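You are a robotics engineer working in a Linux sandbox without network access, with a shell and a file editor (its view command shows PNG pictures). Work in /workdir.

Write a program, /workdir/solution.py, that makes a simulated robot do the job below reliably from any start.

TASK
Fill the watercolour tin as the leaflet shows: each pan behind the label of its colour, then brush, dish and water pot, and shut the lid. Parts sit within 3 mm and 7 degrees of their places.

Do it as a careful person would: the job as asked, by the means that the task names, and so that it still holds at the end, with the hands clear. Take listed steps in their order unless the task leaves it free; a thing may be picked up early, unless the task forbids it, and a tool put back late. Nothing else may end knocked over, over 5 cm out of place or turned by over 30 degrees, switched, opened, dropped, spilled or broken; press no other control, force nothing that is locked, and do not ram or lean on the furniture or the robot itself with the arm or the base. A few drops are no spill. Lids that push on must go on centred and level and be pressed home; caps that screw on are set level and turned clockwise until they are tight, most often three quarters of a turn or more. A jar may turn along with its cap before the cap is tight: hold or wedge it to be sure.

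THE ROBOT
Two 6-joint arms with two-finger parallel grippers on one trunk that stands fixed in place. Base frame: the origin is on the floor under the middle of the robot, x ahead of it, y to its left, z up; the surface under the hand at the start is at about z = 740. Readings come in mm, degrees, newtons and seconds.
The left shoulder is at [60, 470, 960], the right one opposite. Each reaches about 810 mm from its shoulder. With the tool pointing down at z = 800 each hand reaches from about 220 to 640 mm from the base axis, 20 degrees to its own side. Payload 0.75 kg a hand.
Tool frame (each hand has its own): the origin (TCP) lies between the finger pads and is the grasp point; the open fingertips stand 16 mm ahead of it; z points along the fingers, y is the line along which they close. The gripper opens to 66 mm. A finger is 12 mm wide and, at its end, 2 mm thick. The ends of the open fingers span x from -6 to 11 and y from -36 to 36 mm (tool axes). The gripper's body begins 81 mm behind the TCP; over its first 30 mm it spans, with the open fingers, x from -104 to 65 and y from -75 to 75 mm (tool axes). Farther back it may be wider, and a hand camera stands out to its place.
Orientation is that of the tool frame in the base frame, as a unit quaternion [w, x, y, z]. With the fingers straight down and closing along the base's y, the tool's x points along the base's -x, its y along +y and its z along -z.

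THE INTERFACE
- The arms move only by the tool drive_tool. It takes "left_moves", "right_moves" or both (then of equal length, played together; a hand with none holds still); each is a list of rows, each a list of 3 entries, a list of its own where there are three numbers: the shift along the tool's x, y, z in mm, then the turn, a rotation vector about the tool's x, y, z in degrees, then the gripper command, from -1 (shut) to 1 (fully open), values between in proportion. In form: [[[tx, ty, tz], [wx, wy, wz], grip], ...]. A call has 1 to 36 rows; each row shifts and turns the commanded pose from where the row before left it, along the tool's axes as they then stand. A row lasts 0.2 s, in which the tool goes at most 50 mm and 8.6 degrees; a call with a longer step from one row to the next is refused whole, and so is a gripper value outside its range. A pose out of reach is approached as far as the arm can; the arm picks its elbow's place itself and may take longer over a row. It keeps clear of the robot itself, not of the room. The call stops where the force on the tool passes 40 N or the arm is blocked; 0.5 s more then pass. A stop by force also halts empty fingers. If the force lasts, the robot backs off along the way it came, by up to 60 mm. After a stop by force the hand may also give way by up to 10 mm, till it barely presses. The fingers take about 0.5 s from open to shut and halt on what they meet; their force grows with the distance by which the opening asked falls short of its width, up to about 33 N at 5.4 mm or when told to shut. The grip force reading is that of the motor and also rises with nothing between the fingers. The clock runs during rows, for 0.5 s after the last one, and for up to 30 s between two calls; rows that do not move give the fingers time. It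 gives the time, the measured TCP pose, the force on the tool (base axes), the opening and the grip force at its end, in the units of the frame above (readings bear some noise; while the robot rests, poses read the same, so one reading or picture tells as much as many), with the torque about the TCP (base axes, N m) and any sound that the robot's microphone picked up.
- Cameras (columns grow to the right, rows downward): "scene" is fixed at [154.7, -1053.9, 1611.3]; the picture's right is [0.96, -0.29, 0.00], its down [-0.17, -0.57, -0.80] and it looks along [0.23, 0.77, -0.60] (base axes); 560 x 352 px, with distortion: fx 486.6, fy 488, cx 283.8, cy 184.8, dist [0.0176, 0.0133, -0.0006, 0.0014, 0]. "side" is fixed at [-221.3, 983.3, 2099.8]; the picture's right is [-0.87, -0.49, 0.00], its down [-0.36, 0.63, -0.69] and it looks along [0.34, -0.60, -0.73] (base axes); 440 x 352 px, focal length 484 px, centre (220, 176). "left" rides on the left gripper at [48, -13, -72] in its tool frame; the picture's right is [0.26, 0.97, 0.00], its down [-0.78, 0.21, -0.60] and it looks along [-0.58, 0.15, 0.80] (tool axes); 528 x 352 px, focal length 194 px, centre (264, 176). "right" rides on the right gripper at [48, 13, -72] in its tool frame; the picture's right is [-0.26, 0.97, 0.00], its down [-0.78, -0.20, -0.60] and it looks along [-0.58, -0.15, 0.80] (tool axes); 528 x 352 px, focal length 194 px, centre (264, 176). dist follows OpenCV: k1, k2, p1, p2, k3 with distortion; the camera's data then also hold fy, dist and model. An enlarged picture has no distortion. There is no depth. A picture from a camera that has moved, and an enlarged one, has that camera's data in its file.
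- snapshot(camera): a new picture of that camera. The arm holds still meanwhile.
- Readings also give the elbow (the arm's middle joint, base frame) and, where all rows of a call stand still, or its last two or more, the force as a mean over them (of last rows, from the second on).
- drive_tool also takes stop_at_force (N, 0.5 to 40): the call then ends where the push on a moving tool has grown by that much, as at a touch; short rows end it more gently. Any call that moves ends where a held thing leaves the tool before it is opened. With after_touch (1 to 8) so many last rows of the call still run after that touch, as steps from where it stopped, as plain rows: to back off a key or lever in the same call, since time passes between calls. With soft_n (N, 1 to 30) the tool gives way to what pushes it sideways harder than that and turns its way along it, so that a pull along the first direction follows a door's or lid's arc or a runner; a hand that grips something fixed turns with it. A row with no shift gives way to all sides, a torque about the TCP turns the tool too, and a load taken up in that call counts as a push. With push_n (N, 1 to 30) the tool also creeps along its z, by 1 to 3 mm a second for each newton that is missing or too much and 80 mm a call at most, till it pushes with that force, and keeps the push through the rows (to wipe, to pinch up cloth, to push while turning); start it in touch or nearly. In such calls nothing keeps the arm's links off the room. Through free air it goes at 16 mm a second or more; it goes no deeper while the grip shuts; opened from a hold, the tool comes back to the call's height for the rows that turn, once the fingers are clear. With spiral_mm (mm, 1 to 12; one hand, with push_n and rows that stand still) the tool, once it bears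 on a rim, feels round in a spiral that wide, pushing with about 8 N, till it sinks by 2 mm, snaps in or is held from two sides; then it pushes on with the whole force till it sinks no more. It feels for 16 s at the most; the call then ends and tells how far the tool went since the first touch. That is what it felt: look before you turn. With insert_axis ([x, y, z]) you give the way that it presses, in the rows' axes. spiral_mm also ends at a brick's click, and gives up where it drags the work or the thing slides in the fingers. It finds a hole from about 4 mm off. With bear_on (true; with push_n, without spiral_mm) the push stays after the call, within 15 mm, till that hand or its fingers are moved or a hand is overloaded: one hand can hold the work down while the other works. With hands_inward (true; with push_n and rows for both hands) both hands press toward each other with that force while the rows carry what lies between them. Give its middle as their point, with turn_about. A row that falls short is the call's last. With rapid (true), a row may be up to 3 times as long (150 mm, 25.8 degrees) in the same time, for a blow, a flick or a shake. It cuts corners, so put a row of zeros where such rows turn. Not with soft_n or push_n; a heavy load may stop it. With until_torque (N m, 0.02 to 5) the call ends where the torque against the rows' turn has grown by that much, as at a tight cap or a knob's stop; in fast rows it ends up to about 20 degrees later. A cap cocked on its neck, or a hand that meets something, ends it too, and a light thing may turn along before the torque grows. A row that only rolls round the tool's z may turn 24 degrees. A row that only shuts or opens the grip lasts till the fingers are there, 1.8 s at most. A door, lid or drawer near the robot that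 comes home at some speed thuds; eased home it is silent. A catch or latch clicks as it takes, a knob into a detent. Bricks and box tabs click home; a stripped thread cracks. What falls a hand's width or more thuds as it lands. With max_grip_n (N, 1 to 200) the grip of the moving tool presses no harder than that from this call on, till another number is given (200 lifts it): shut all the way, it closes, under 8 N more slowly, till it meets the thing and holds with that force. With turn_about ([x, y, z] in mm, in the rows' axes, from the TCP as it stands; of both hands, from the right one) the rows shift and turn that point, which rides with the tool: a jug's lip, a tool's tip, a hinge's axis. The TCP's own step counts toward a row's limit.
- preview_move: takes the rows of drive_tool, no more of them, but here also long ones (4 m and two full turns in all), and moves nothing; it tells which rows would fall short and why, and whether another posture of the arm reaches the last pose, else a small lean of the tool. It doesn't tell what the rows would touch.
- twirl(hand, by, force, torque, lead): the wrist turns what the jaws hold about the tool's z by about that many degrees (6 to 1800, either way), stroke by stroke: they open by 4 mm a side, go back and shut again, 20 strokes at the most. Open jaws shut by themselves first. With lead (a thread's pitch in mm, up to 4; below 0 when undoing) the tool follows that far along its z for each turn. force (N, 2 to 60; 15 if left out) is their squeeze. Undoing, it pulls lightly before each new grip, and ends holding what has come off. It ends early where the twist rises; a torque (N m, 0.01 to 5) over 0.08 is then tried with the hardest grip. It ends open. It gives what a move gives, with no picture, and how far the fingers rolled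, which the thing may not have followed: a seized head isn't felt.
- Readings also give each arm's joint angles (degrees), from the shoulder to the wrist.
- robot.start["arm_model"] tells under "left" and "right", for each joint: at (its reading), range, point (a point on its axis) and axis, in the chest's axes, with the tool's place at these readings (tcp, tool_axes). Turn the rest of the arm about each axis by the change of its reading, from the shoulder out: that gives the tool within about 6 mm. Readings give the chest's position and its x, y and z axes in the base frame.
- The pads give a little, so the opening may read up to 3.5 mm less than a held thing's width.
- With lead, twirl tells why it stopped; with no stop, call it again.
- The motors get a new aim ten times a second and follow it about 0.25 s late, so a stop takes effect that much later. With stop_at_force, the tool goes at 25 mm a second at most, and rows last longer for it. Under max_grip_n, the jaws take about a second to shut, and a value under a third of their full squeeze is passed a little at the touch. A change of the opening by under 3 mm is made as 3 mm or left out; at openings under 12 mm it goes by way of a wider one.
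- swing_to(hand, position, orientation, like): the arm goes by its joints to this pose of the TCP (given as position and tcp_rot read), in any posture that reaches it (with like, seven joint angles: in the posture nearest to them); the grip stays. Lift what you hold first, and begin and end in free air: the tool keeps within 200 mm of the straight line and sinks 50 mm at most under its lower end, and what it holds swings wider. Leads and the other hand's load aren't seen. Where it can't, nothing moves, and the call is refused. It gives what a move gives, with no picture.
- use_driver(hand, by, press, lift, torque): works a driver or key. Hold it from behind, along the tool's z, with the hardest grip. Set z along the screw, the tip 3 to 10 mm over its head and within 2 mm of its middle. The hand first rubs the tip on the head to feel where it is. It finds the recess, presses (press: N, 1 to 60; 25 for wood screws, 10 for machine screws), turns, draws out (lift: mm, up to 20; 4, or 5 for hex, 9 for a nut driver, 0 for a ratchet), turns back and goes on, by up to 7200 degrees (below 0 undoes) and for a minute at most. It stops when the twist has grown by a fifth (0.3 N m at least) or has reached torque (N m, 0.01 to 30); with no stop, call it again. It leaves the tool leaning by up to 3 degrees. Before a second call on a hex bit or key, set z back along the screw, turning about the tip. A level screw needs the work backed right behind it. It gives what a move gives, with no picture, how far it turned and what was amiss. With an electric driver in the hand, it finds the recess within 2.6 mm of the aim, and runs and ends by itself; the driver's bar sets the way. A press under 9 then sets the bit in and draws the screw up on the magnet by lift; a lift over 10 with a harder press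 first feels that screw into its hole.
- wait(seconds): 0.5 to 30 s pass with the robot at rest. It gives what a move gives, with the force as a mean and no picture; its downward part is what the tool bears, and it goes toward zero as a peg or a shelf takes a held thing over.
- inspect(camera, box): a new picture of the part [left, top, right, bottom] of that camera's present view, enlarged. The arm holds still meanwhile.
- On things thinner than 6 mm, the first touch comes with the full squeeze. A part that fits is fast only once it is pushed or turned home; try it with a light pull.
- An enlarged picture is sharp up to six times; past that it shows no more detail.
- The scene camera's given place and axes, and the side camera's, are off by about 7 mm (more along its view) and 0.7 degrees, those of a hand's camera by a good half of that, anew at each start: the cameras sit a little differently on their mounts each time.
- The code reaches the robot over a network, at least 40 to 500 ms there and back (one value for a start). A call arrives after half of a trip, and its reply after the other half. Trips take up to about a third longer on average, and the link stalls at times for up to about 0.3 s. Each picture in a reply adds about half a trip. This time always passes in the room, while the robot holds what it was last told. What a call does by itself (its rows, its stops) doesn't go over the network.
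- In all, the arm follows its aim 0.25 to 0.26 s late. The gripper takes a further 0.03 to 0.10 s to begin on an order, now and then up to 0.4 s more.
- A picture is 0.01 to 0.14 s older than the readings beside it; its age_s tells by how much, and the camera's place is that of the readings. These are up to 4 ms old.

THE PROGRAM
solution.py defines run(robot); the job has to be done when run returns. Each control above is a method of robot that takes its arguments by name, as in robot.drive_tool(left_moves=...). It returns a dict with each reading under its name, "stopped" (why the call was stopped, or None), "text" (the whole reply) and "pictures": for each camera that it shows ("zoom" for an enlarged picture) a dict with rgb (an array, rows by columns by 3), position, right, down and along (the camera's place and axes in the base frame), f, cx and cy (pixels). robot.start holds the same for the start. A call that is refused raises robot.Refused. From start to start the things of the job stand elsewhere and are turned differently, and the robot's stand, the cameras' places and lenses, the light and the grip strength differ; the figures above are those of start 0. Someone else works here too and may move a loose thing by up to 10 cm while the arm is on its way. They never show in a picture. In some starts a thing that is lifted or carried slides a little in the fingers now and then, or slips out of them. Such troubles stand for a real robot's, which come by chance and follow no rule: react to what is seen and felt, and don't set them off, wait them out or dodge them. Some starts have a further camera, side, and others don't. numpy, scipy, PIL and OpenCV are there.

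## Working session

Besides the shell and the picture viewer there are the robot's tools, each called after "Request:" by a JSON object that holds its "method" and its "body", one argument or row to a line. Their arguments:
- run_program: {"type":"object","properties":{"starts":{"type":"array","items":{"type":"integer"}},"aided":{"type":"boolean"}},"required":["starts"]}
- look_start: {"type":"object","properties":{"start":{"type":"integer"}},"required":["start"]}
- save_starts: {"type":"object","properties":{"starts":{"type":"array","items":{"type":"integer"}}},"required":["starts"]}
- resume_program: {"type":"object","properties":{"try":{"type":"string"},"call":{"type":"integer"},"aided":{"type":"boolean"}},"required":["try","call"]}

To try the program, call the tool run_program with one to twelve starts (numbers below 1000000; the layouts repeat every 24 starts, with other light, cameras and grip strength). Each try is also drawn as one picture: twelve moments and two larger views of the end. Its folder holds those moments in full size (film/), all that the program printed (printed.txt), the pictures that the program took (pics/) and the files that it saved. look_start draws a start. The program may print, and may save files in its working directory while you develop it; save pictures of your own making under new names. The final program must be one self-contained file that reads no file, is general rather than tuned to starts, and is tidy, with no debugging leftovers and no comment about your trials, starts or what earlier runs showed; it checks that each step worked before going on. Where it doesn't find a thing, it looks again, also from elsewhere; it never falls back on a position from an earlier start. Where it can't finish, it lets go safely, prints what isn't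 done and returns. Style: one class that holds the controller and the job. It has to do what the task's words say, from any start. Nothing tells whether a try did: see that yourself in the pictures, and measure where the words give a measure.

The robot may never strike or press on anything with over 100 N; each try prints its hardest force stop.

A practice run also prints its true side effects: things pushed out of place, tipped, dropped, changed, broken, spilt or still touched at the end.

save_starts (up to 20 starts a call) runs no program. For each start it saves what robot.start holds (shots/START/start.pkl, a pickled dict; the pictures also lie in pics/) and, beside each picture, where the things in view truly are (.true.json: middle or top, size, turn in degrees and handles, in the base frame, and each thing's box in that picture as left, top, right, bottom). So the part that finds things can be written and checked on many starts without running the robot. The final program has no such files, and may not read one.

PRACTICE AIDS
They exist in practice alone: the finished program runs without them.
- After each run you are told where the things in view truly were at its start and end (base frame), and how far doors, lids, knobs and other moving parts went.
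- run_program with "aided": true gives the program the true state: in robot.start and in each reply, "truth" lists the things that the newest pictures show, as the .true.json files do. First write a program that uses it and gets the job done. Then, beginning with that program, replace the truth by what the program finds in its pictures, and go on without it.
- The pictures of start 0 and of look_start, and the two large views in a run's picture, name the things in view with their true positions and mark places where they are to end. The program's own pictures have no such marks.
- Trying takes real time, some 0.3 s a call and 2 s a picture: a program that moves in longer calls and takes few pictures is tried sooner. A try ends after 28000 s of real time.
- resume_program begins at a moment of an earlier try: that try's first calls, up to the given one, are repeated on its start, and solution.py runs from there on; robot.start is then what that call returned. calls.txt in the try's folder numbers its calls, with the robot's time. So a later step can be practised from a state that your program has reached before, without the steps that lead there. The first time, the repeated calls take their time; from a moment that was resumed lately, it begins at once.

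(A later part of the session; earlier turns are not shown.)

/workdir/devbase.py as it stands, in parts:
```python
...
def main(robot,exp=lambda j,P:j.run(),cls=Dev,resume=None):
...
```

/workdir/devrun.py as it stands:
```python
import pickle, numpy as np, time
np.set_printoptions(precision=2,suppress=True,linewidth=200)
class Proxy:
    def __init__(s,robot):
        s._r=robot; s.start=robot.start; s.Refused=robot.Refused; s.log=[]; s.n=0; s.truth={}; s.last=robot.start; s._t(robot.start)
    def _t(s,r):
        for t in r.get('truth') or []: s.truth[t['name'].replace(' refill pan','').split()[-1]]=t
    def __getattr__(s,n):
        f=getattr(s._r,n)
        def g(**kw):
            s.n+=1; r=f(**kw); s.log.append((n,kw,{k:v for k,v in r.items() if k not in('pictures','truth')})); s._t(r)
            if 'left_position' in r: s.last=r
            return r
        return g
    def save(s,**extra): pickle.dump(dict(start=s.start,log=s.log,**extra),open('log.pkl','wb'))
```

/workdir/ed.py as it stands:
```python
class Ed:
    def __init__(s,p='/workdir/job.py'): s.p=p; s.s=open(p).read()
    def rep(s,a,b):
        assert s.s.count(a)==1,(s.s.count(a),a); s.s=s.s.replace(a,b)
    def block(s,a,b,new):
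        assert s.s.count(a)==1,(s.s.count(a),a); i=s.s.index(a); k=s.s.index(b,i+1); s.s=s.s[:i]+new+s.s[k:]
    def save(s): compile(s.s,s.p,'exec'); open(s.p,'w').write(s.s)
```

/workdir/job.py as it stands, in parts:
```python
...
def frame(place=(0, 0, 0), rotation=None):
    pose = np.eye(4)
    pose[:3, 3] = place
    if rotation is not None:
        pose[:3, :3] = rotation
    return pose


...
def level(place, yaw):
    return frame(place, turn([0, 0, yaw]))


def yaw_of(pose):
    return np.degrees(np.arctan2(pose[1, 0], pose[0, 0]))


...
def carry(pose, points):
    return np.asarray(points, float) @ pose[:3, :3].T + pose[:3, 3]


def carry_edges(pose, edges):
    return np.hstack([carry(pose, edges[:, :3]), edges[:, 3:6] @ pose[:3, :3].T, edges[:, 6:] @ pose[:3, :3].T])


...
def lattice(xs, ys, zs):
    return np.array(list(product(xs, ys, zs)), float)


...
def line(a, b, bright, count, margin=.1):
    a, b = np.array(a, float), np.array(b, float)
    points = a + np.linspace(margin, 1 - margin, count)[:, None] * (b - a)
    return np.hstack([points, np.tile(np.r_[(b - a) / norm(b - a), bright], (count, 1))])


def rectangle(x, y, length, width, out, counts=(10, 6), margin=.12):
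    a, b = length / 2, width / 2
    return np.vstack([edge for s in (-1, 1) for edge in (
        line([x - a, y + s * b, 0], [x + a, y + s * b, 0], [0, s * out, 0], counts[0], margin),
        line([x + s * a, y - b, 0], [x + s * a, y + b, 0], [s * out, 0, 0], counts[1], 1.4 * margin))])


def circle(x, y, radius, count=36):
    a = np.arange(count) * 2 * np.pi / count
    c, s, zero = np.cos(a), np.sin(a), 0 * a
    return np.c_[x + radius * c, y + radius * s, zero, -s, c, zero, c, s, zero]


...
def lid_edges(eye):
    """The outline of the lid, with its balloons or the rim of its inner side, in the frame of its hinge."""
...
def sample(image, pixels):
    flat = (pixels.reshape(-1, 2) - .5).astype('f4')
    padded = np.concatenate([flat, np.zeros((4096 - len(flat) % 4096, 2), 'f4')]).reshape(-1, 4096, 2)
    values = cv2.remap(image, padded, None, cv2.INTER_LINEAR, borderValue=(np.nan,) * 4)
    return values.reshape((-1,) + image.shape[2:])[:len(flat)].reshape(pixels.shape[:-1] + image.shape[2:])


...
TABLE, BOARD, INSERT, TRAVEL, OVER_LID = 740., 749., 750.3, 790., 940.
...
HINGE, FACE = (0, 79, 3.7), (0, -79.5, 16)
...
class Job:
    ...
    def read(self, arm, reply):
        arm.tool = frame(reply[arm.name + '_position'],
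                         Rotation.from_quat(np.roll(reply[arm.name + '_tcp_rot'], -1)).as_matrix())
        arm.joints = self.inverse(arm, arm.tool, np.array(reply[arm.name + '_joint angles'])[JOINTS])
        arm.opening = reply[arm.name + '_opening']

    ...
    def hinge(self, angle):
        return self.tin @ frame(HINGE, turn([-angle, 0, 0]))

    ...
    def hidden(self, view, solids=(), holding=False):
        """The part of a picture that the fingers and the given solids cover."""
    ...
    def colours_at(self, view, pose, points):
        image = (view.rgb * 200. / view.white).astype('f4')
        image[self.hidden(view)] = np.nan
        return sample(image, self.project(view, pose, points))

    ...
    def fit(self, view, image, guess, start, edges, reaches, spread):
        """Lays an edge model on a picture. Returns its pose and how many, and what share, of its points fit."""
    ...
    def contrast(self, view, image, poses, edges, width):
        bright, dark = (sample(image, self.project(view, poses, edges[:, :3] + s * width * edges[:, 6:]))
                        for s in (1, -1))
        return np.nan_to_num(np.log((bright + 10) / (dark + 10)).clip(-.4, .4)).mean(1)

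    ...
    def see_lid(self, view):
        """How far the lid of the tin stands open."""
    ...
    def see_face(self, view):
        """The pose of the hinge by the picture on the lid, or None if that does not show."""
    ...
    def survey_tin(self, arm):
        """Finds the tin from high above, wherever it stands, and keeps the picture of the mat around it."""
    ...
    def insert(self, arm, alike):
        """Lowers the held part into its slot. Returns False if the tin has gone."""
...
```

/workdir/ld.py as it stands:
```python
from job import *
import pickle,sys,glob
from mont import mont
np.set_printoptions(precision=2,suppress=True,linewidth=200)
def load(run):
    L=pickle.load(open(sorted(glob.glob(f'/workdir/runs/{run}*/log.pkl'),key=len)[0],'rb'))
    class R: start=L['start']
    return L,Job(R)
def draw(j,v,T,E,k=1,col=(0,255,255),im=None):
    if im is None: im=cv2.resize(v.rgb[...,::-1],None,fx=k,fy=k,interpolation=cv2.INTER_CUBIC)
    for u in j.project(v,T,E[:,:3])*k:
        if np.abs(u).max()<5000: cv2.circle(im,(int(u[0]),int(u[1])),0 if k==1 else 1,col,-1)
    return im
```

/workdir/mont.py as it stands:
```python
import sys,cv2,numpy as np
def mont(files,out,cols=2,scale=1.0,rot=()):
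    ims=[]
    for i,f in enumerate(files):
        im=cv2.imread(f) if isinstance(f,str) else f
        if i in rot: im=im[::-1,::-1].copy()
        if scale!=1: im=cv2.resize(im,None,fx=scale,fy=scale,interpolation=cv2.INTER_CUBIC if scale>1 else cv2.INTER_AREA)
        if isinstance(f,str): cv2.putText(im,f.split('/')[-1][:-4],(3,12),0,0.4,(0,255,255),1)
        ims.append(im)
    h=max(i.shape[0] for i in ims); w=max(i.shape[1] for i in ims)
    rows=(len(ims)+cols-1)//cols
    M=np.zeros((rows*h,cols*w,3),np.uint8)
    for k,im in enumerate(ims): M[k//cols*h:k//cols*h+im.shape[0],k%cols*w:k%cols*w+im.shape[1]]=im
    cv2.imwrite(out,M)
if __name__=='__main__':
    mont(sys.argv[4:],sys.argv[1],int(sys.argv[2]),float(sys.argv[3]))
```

View /workdir/pics/m.png

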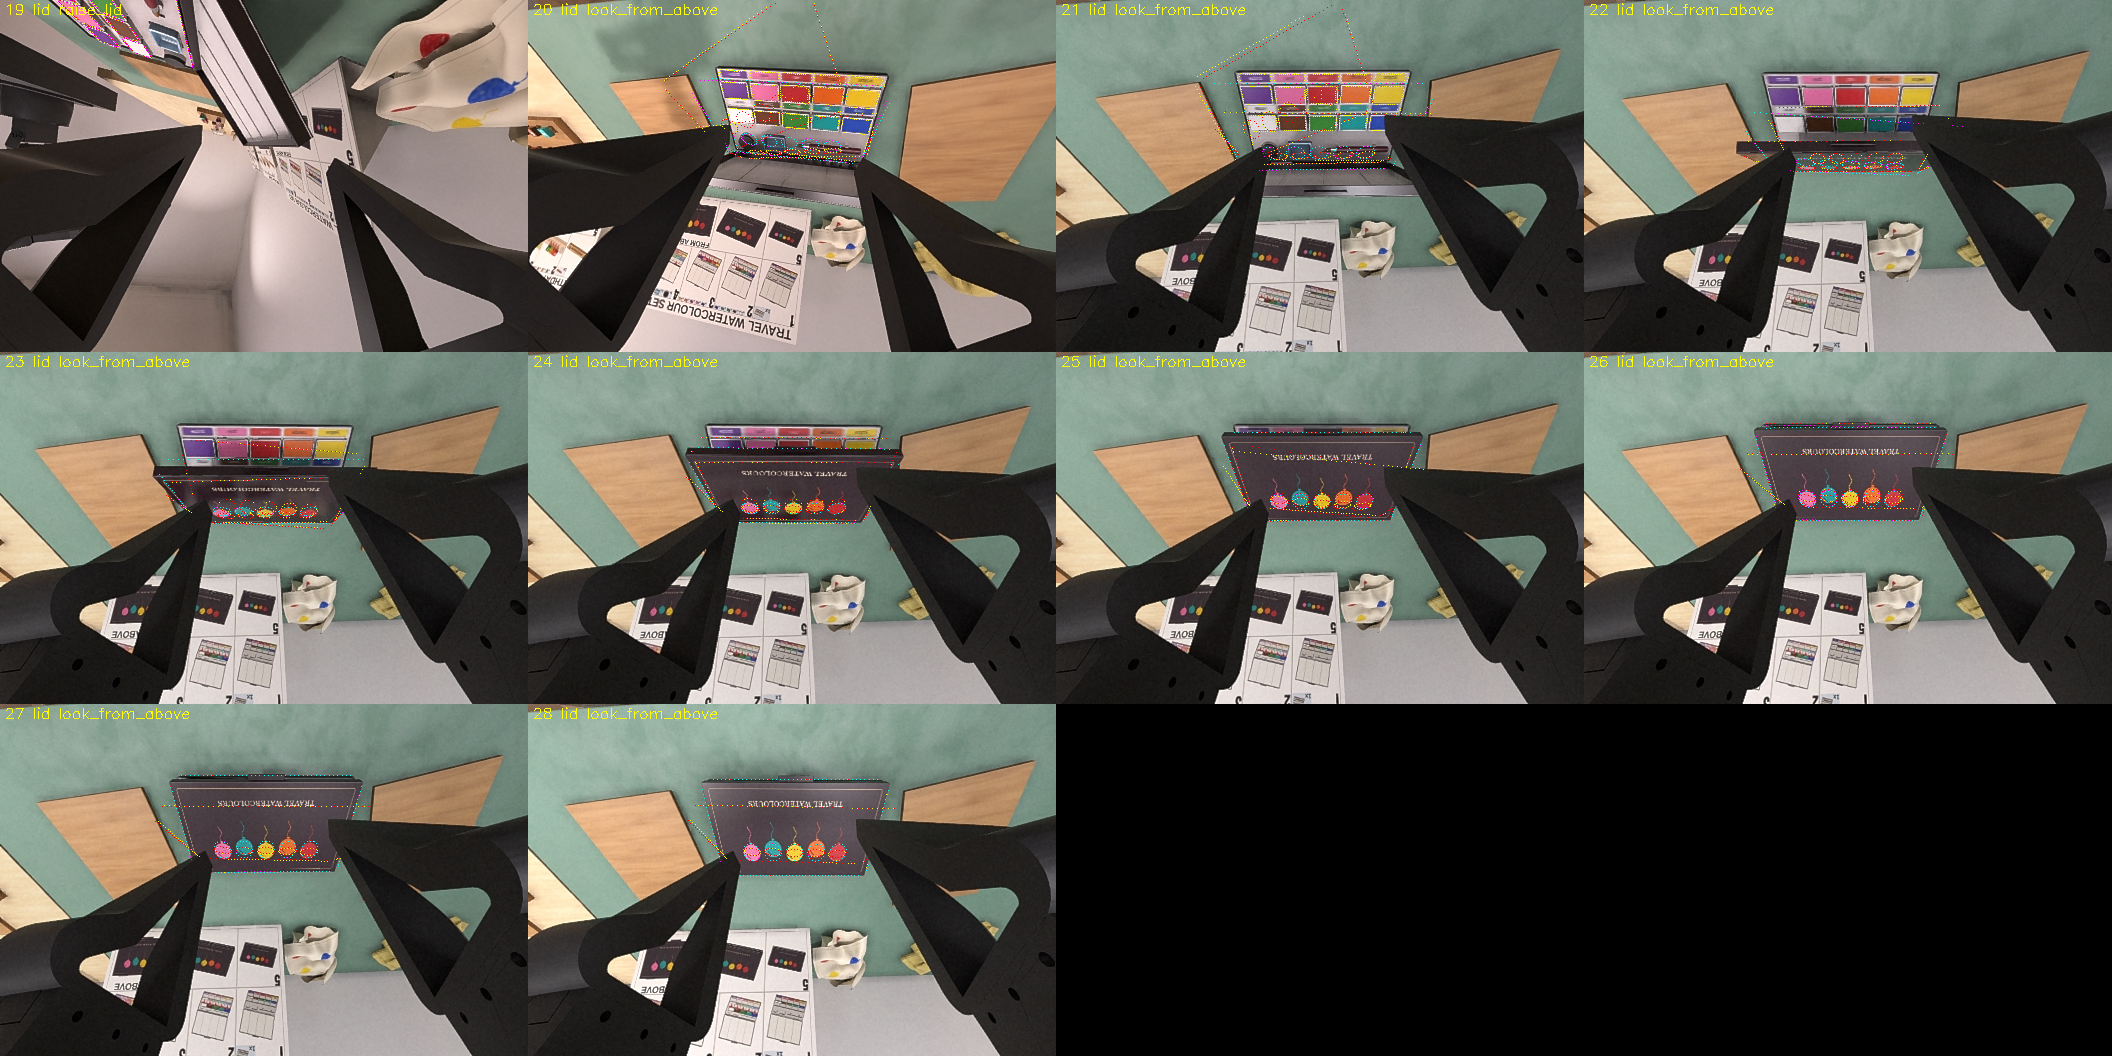

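```bash
cd /workdir && cat > t_lid.py <<'EOF'
from ld import *
L,j=load('030'); V=L['views']; ims=[]
for i,a in ((18,135),(20,66.3),(21,66.3),(22,46.7),(26,5.2),(28,0)):
    v=V[i]; c=[c for c in v.calls if c[0]=='tin']
    if c: j.tin=c[0][-1]
    H=j.hinge(a); E=lid_edges(carry(inv(H),v.camera[:3,3])); print(i,carry(inv(j.tin),v.camera[:3,3]))
    im=draw(j,v,H,E,3); ims.append(im[150:850,380:1200])
mont(ims,'pics/m.png',3,.8)
EOF
python3 t_lid.py
```

```text
18 [   4.62 -128.71  313.91]
20 [ -58.3  -164.76  313.22]
21 [   6.51 -130.27  322.57]
22 [   6.29 -132.26  319.56]
26 [   5.83 -131.4   320.75]
28 [   6.12 -134.62  314.62]
```

View /workdir/pics/m.png

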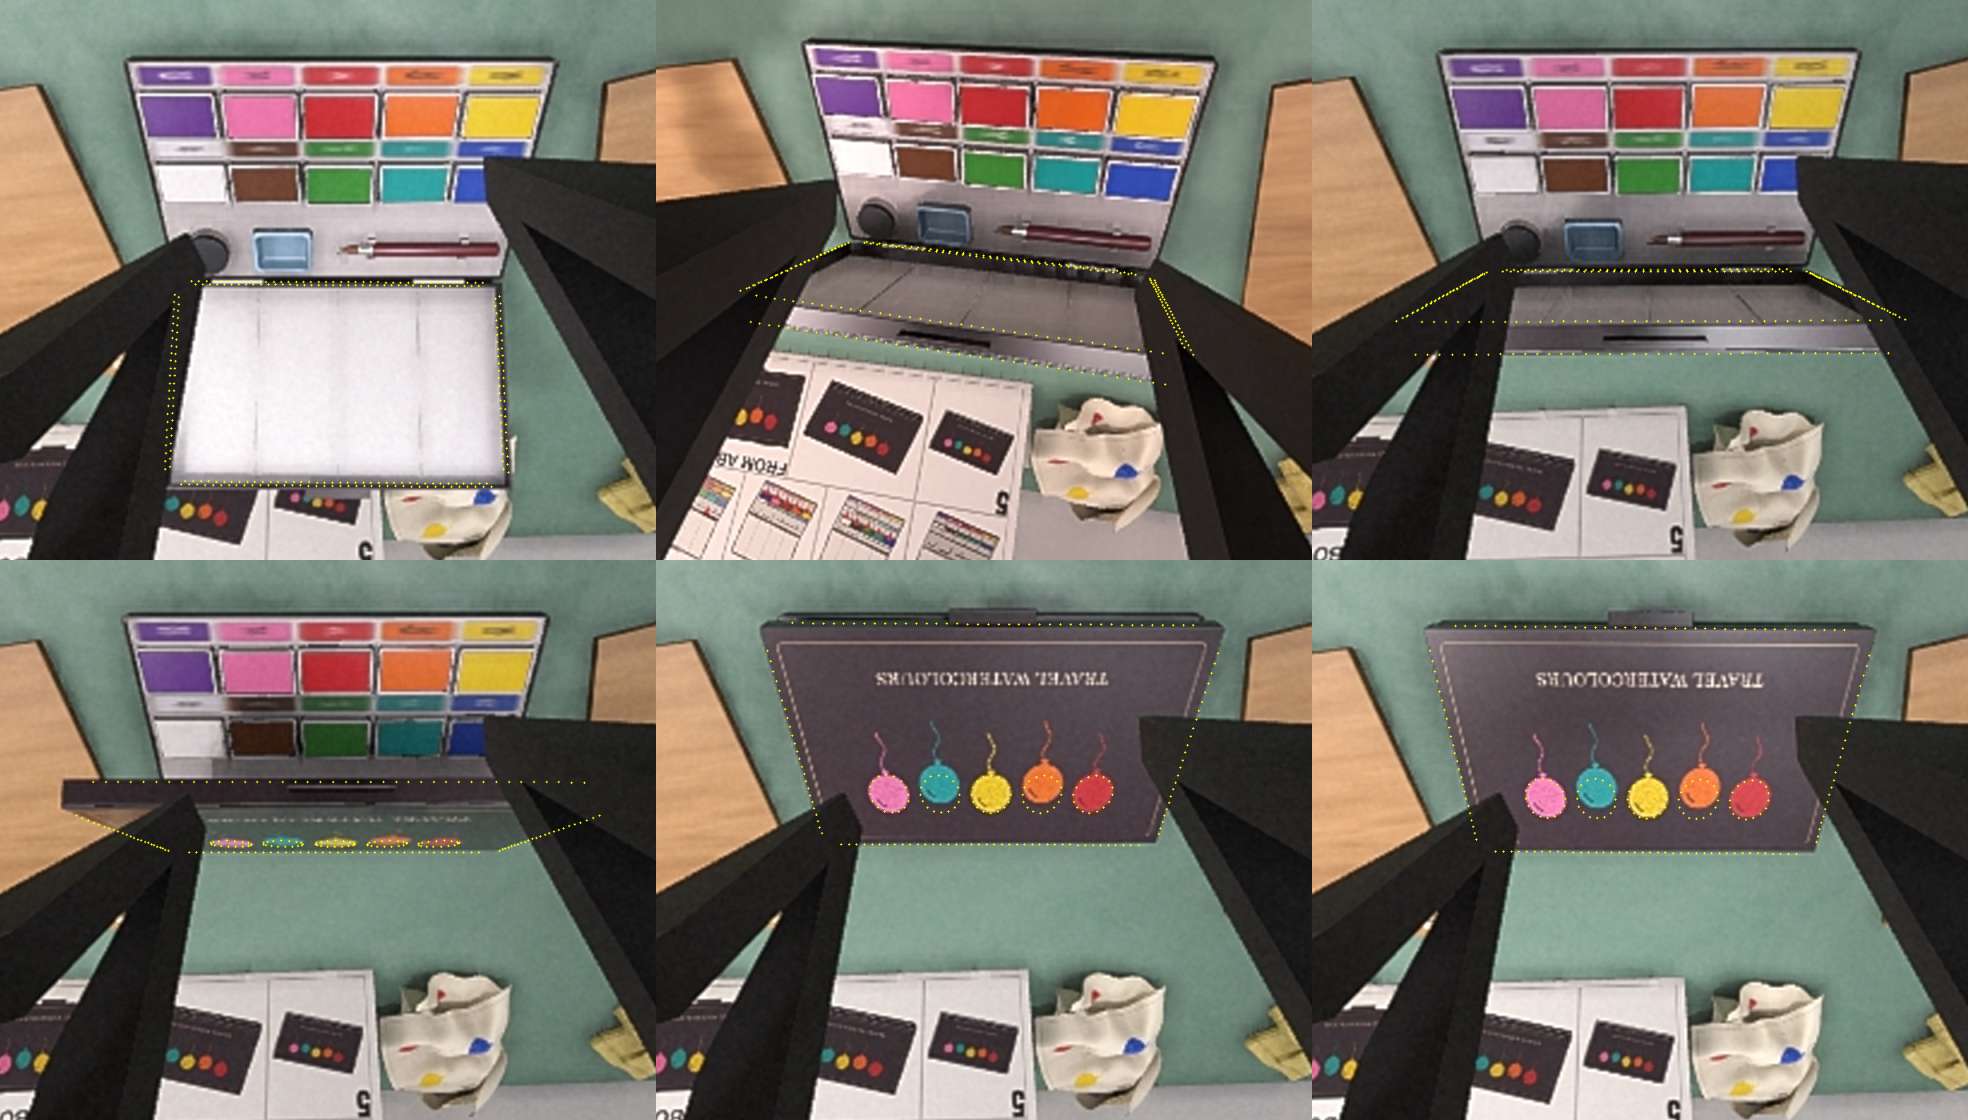

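```bash
cd /workdir && cat > t_lid.py <<'EOF'
from ld import *
def curve(j,view):
    mask=j.hidden(view); rgb=cv2.GaussianBlur(view.rgb,(0,0),.7).astype('f4'); rgb[mask]=np.nan
    angles=np.arange(50,138,.5); H=np.array([j.hinge(a) for a in angles]); out=[]
    images=[rgb.max(2), 100*(rgb[...,1]/(rgb[...,0]+1))**2]
    for z in (0,16):
        E=line([-90,-158,z],[90,-158,z],[0,-.7,(z-8)/11],60)
        out.append(sum(np.abs(j.contrast(view,im,H,E,2)) for im in images))
    out.append(j.contrast(view,images[0],H,rectangle(0,-79.5,252,151,-1,(40,24),.05),2.5))
    return angles,np.array(out)
import matplotlib; matplotlib.use('Agg'); import matplotlib.pyplot as plt
fig,ax=plt.subplots(3,2,figsize=(14,9))
L,j=load('030'); V=L['views']
for i,a in zip((0,1,18,20,21),ax.flat):
    v=V[i]; j.tin=[c for c in v.calls if c[0]=='tin'][0][-1]; A,o=curve(j,v); a.plot(A,o.T); a.plot(A,o.sum(0),'k'); a.set_title(str(i))
plt.savefig('pics/m.png',dpi=80)
EOF
python3 t_lid.py
```

```text
Traceback (most recent call last):
  File "/workdir/t_lid.py", line 11, in <module>
    import matplotlib; matplotlib.use('Agg'); import matplotlib.pyplot as plt
    ^^^^^^^^^^^^^^^^^
ModuleNotFoundError: No module named 'matplotlib'
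```

View /workdir/pics/m.png

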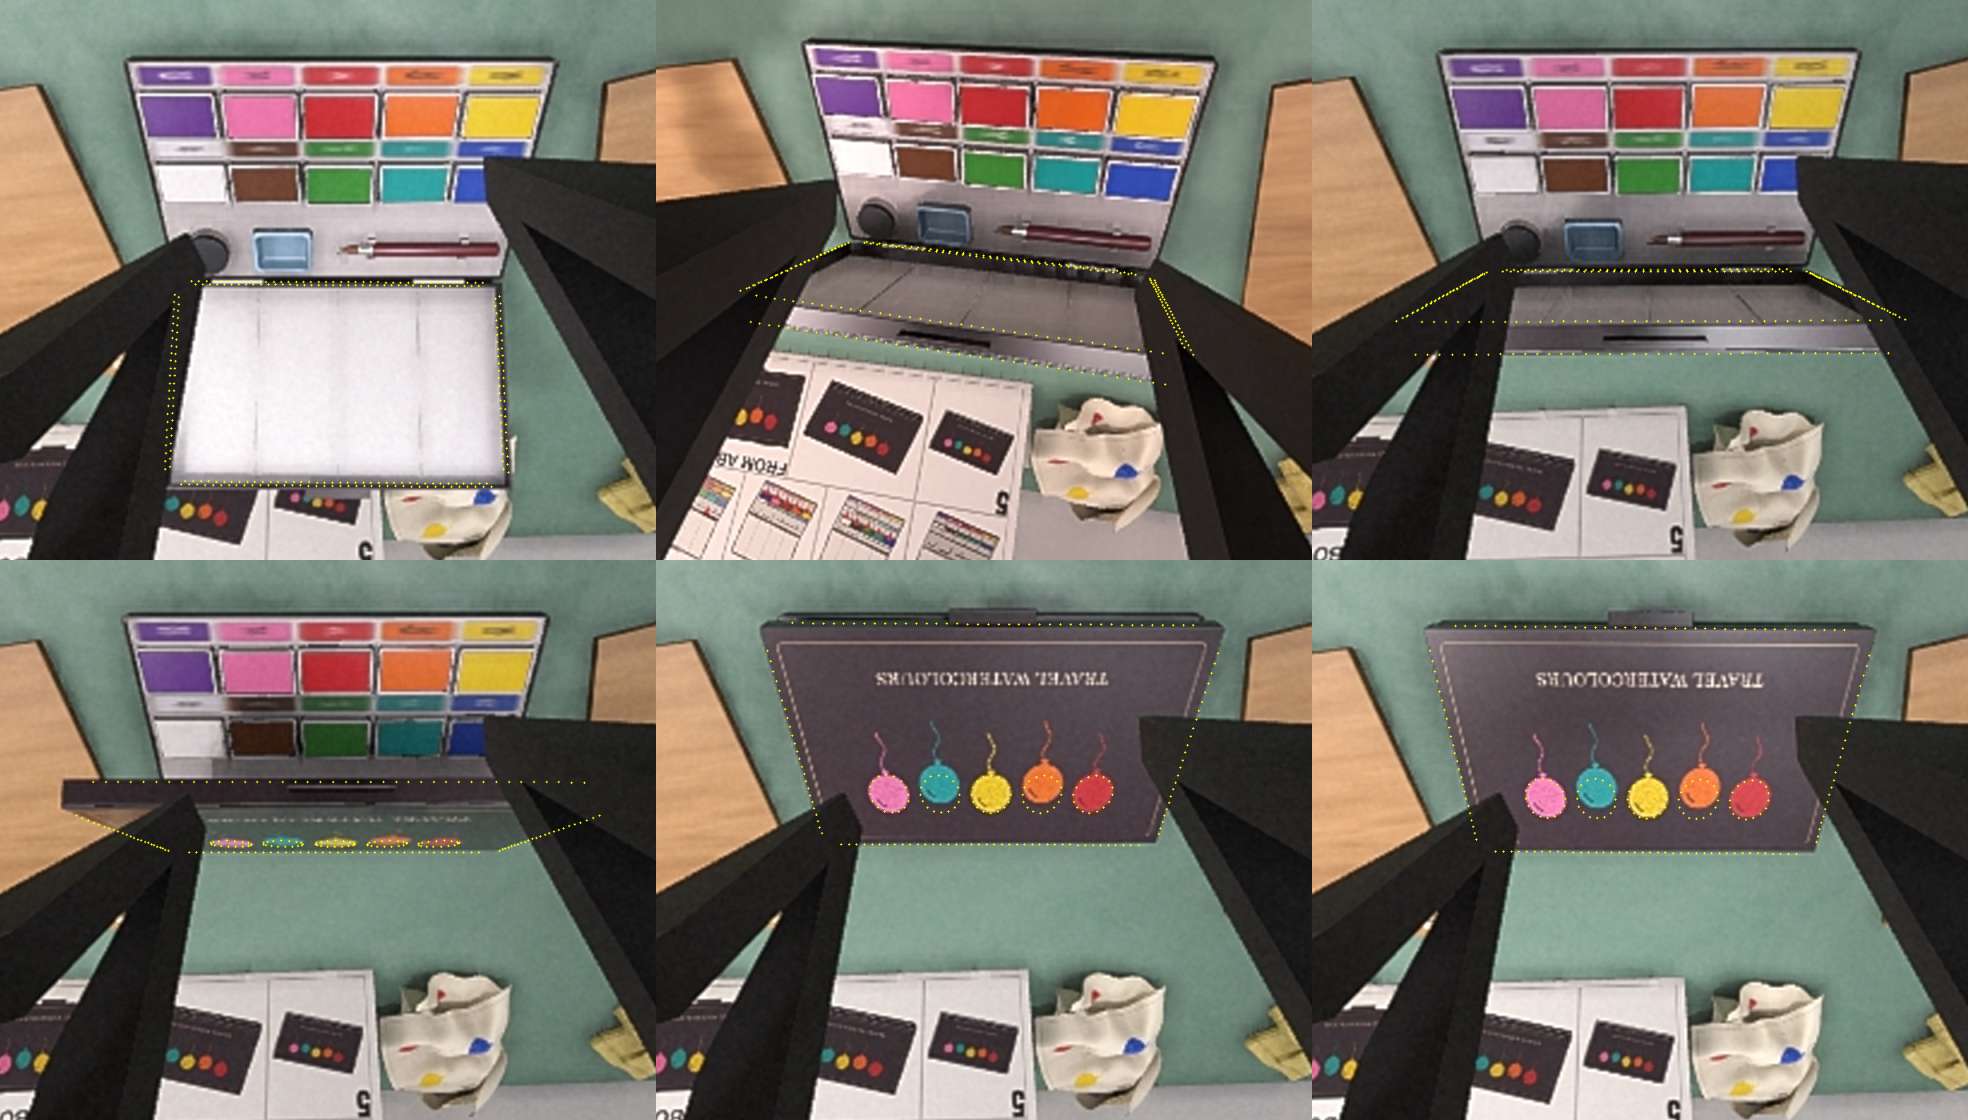

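```bash
cd /workdir && python3 - <<'EOF'
s=open('t_lid.py').read()
s=s[:s.index('import matplotlib')]+'''
L,j=load('030'); V=L['views']
for i in (0,1,18,20,21):
    v=V[i]; j.tin=[c for c in v.calls if c[0]=='tin'][0][-1]; A,o=curve(j,v); S=o.sum(0)
    pk=[k for k in np.argsort(-S) if S[k]>=S[max(k-4,0):k+5].max()][:4]
    print(i,' | '.join(f'{A[k]} {o[:,k]}' for k in pk))
'''
open('t_lid.py','w').write(s)
EOF
python3 t_lid.py
```

```text
0 133.0 [0.25 0.34 0.24] | 137.5 [0.42 0.1  0.24] | 106.0 [0.36 0.27 0.12] | 99.5 [0.13 0.45 0.05]
1 132.5 [0.31 0.41 0.19] | 137.5 [0.51 0.09 0.28] | 99.5 [0.41 0.17 0.17] | 93.0 [0.07 0.5  0.08]
18 133.0 [0.29 0.36 0.22] | 106.0 [0.39 0.24 0.13] | 137.5 [0.36 0.13 0.26] | 52.0 [0.31 0.35 0.01]
20 66.0 [0.13 0.56 0.02] | 72.0 [0.17 0.44 0.01] | 51.0 [ 0.38  0.12 -0.01] | 55.0 [ 0.45  0.01 -0.03]
21 50.0 [ 0.46  0.4  -0.05] | 53.5 [ 0.14  0.56 -0.02] | 66.0 [ 0.09  0.56 -0.02] | 59.5 [ 0.58  0.02 -0.03]
```

```bash
cd /workdir && cat > t_lid.py <<'EOF'
from ld import *
import os
G=lattice(range(-100,101,20),range(-146,-40,8),(10,))
for r in sorted(glob.glob('runs/0[123]*/log.pkl')):
    try: L,j=load(r.split('/')[1])
    except Exception as e: continue
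    n=0
    for i,v in enumerate(L.get('views',[])):
        for c in getattr(v,'calls',[]):
            if c[0]=='tin' and c[3][1]==14 and c[-1] is not None and hasattr(v,'white') and (n<3 or '030' in r):
                j.tin=c[-1]; n+=1; o=[]
                for a in (135,120,100,80):
                    s=j.colours_at(v,j.hinge(a),G); s=s[np.isfinite(s).all(1)]
                    o.append(f'{a}: {np.percentile(s.min(1),[5,50]).round()} {len(s)}')
                print(r.split('/')[1],i,v.white.round(),*o)
EOF
python3 t_lid.py
```

```text
019_start9 2 [200. 200. 200.] 135: [192. 213.] 124 120: [171. 213.] 116 100: [172. 212.] 119 80: [ 90. 206.] 133
019_start9 10 [200. 200. 200.] 135: [204. 223.] 154 120: [138. 222.] 154 100: [181. 222.] 151 80: [113. 220.] 140
019_start9 91 [222. 199. 198.] 135: [199. 210.] 154 120: [134. 209.] 154 100: [158. 209.] 154 80: [112. 208.] 150
026_start3 2 [200. 200. 200.] 135: [196. 214.] 154 120: [164. 214.] 154 100: [163. 213.] 154 80: [ 88. 206.] 149
026_start3 10 [200. 200. 200.] 135: [203. 219.] 149 120: [147. 218.] 144 100: [184. 218.] 140 80: [127. 217.] 128
026_start3 135 [189. 185. 187.] 135: [194. 215.] 141 120: [144. 214.] 136 100: [196. 215.] 121 80: [ 57. 212.] 102
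026_start9 2 [200. 200. 200.] 135: [195. 216.] 126 120: [162. 213.] 114 100: [172. 215.] 112 80: [ 99. 208.] 115
026_start9 10 [200. 200. 200.] 135: [205. 223.] 154 120: [137. 221.] 154 100: [175. 221.] 154 80: [124. 221.] 140
026_start9 133 [203. 191. 193.] 135: [184. 201.] 126 120: [122. 197.] 126 100: [175. 199.] 122 80: [179. 197.] 102
027_start9 16 [203. 191. 193.] 135: [209. 222.] 106 120: [126. 221.] 102 100: [207. 222.] 96 80: [208. 220.] 78
027_start9 21 [203. 191. 193.] 135: [175. 189.] 106 120: [115. 188.] 102 100: [175. 189.] 92 80: [174. 187.] 75
027_start9 26 [203. 191. 193.] 135: [180. 191.] 105 120: [120. 190.] 102 100: [174. 191.] 96 80: [176. 189.] 77
028_start9 21 [203. 191. 193.] 135: [209. 222.] 154 120: [150. 220.] 154 100: [191. 221.] 144 80: [145. 218.] 139
029_start9 0 [203. 191. 193.] 135: [212. 224.] 154 120: [160. 223.] 154 100: [194. 223.] 144 80: [158. 219.] 138
030_start9 0 [203. 191. 193.] 135: [209. 221.] 154 120: [163. 220.] 154 100: [193. 220.] 144 80: [158. 218.] 138
030_start9 1 [225. 201. 200.] 135: [225. 227.] 154 120: [158. 227.] 154 100: [197. 227.] 154 80: [129. 227.] 154
030_start9 2 [203. 191. 193.] 135: [207. 218.] 154 120: [196. 217.] 154 100: [193. 217.] 140 80: [152. 213.] 137
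030_start9 18 [203. 191. 193.] 135: [227. 239.] 154 120: [176. 238.] 154 100: [209. 238.] 143 80: [175. 235.] 139
030_start9 20 [225. 201. 200.] 135: [ 46. 109.] 154 120: [ 43. 109.] 154 100: [ 43. 110.] 154 80: [ 70. 109.] 154
030_start9 21 [203. 191. 193.] 135: [ 68. 117.] 154 120: [ 61. 117.] 154 100: [ 69. 114.] 144 80: [ 69. 112.] 139
```

```bash
cd /workdir && cat > e1.py <<'EOF'
from ed import Ed
e=Ed()
e.block('def lid_edges(eye):','def sample(image','''def face_edges(eye):
    """The balloons on the lid and its outline, in the frame of its hinge, without the front with the catch."""
    edges = [carry_edges(frame([x, y, FACE]), circle(0, 0, 14, 16) * [1, 1.15, 1, 1, 1, 1, -1, -1, 1])
             for x, y in BALLOONS]
    for height, out in ((FACE, 1), (2, -1)):
        ring = carry_edges(frame([0, -79.5, height]), rectangle(0, 0, 260.4, 156.6, 1, (30, 30), .05))
        sight, ring[:, 8] = eye - ring[:, :3], out
        outline = ((sight * ring[:, 6:])[:, :2].sum(1) > 0) != (sight[:, 2] * out > 0)
        edges.append(ring[outline & (ring[:, 7] >= 0)])
    return np.vstack(edges)


''')
e.block('HINGE, FACE =','FORKS = (','''HINGE, FACE = (0, 79, 3.7), 16
LID_OPEN, LID_RAISED, LID_SIZE = 135, 66, (264, 166, 17.5)
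BALLOONS = {(-73.4, -48.2): (200, 62, 72), (-36.7, -56): (230, 115, 65), (0, -48.2): (215, 185, 50),
            (36.7, -56): (50, 145, 150), (73.4, -48.2): (215, 105, 155)}
LID_PAINT = np.array(
    [[x + dx, y + dy, FACE, *paint] for (x, y), paint in BALLOONS.items() for dx in (-5, 5) for dy in (-7, 7)]
    + [[x, y, FACE, 75, 65, 72] for x in range(-110, 111, 44) for y in (-135, -100, -17)])
''')
e.block('    def see_lid(self','    def see_face','''    def see_lid(self, view):
        """How far the lid stands open, by how far its white inner side reaches; leaning forward, that is shaded."""
        for angle in range(LID_OPEN, 80, -10):
            seen = self.colours_at(view, self.hinge(angle), lattice(range(-100, 101, 20), range(-146, -40, 8), (10,)))
            if (seen.min(1) > 140).sum() > 5 * (seen.min(1) <= 140).sum():
                return angle
        return LID_RAISED

''')
e.rep("lid_edges(carry(inv(pose)","face_edges(carry(inv(pose)")
e.rep('''        start = self.lid_angle
        for style''','''        start = self.lid_angle if self.lid_angle > LID_RAISED else LID_OPEN
        for style''')
e.rep("self.lid_angle = 66\n","self.lid_angle = LID_RAISED\n")
e.rep("self.pressed = height < 1.5\n","self.lid_angle, self.pressed = 0, height < 1.5\n")
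e.rep('''        self.survey_tin(self.arm)
        if self.lid_angle > 76:''','''        expected = self.lid_angle
        self.survey_tin(self.arm)
        if self.lid_angle > LID_RAISED or self.lid_angle == LID_RAISED and expected == 0:''')
e.save()
EOF
python3 e1.py; cat > t_lid.py <<'EOF'
from ld import *
for run,idx in (('030',range(18,29)),('029',range(2,8))):
  L,j=load(run); V=L['views']; fit=j.fit
  for i in idx:
    j.tin=level([430+j.random.normal()*25,-60+j.random.normal()*25,INSERT],-93+j.random.normal()*5); sh=[]
    def f(*a): r=fit(*a); sh.append(round(r[2],2)); return r
    j.fit=f
    h=j.see_face(V[i]); print(i,V[i].truth['lid']['now'],sh[1::2],None if h is None else (h[:3,3],round(yaw_of(h),1),round(-np.degrees(np.arctan2(h[2,1],h[2,2])),1)))
EOF
python3 t_lid.py
```

```text
18 135.0 [0.2, 0.27, 0.56] None
19 135.0 [0.23, 0.24, 0.22] None
20 66.3 [0.35, 0.6, 0.68] None
21 66.3 [0.23, 0.48, 0.48] None
22 46.7 [0.39, 1.0, 1.0] (array([501.72, -63.63, 754.96]), np.float64(-93.0), np.float64(46.6))
23 35.0 [0.94, 0.98, 0.98] (array([502.7 , -64.08, 753.11]), np.float64(-92.9), np.float64(35.1))
24 24.5 [1.0, 1.0, 0.98] (array([503.22, -64.51, 753.8 ]), np.float64(-93.0), np.float64(24.4))
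25 11.6 [0.84, 0.99, 0.99] (array([502.47, -62.87, 752.91]), np.float64(-92.1), np.float64(12.1))
26 5.2 [1.0, 1.0, 0.98] (array([502.92, -64.39, 752.59]), np.float64(-92.9), np.float64(5.9))
27 5.2 [0.99, 0.99, 0.99] (array([503.11, -64.23, 752.96]), np.float64(-92.9), np.float64(5.8))
28 -0.0 [0.99, 0.99, 1.0] (array([502.39, -63.17, 752.47]), np.float64(-92.2), np.float64(1.4))
2 66.4 [0.43, 0.33, 0.29] None
3 66.4 [0.5, 0.29, 0.28] None
4 -0.0 [0.98, 0.62, 0.58] (array([492.99, -65.77, 752.97]), np.float64(-93.1), np.float64(0.4))
5 -0.0 [0.99, 0.63, 0.63] (array([492.52, -66.69, 753.57]), np.float64(-93.1), np.float64(0.4))
6 -0.0 [0.99, 0.61, 0.22] (array([491.29, -67.13, 753.35]), np.float64(-93.1), np.float64(1.0))
7 -0.0 [0.98, 0.35, 0.36] (array([492.51, -66.05, 752.57]), np.float64(-93.1), np.float64(0.4))
```

```bash
cd /workdir && python3 - <<'EOF'
from ed import Ed
e=Ed()
e.rep("best = .6, None\n","best = .8, None\n")
e.rep("elif self.lid_angle > 2.5 or","elif self.lid_angle > 3 or")
e.save()
EOF
cat > solution.py <<'EOF'
import sys; sys.path.insert(0,'/workdir')
from devbase import *
def run(robot): main(robot)
EOF
```

```text
(no output)
```

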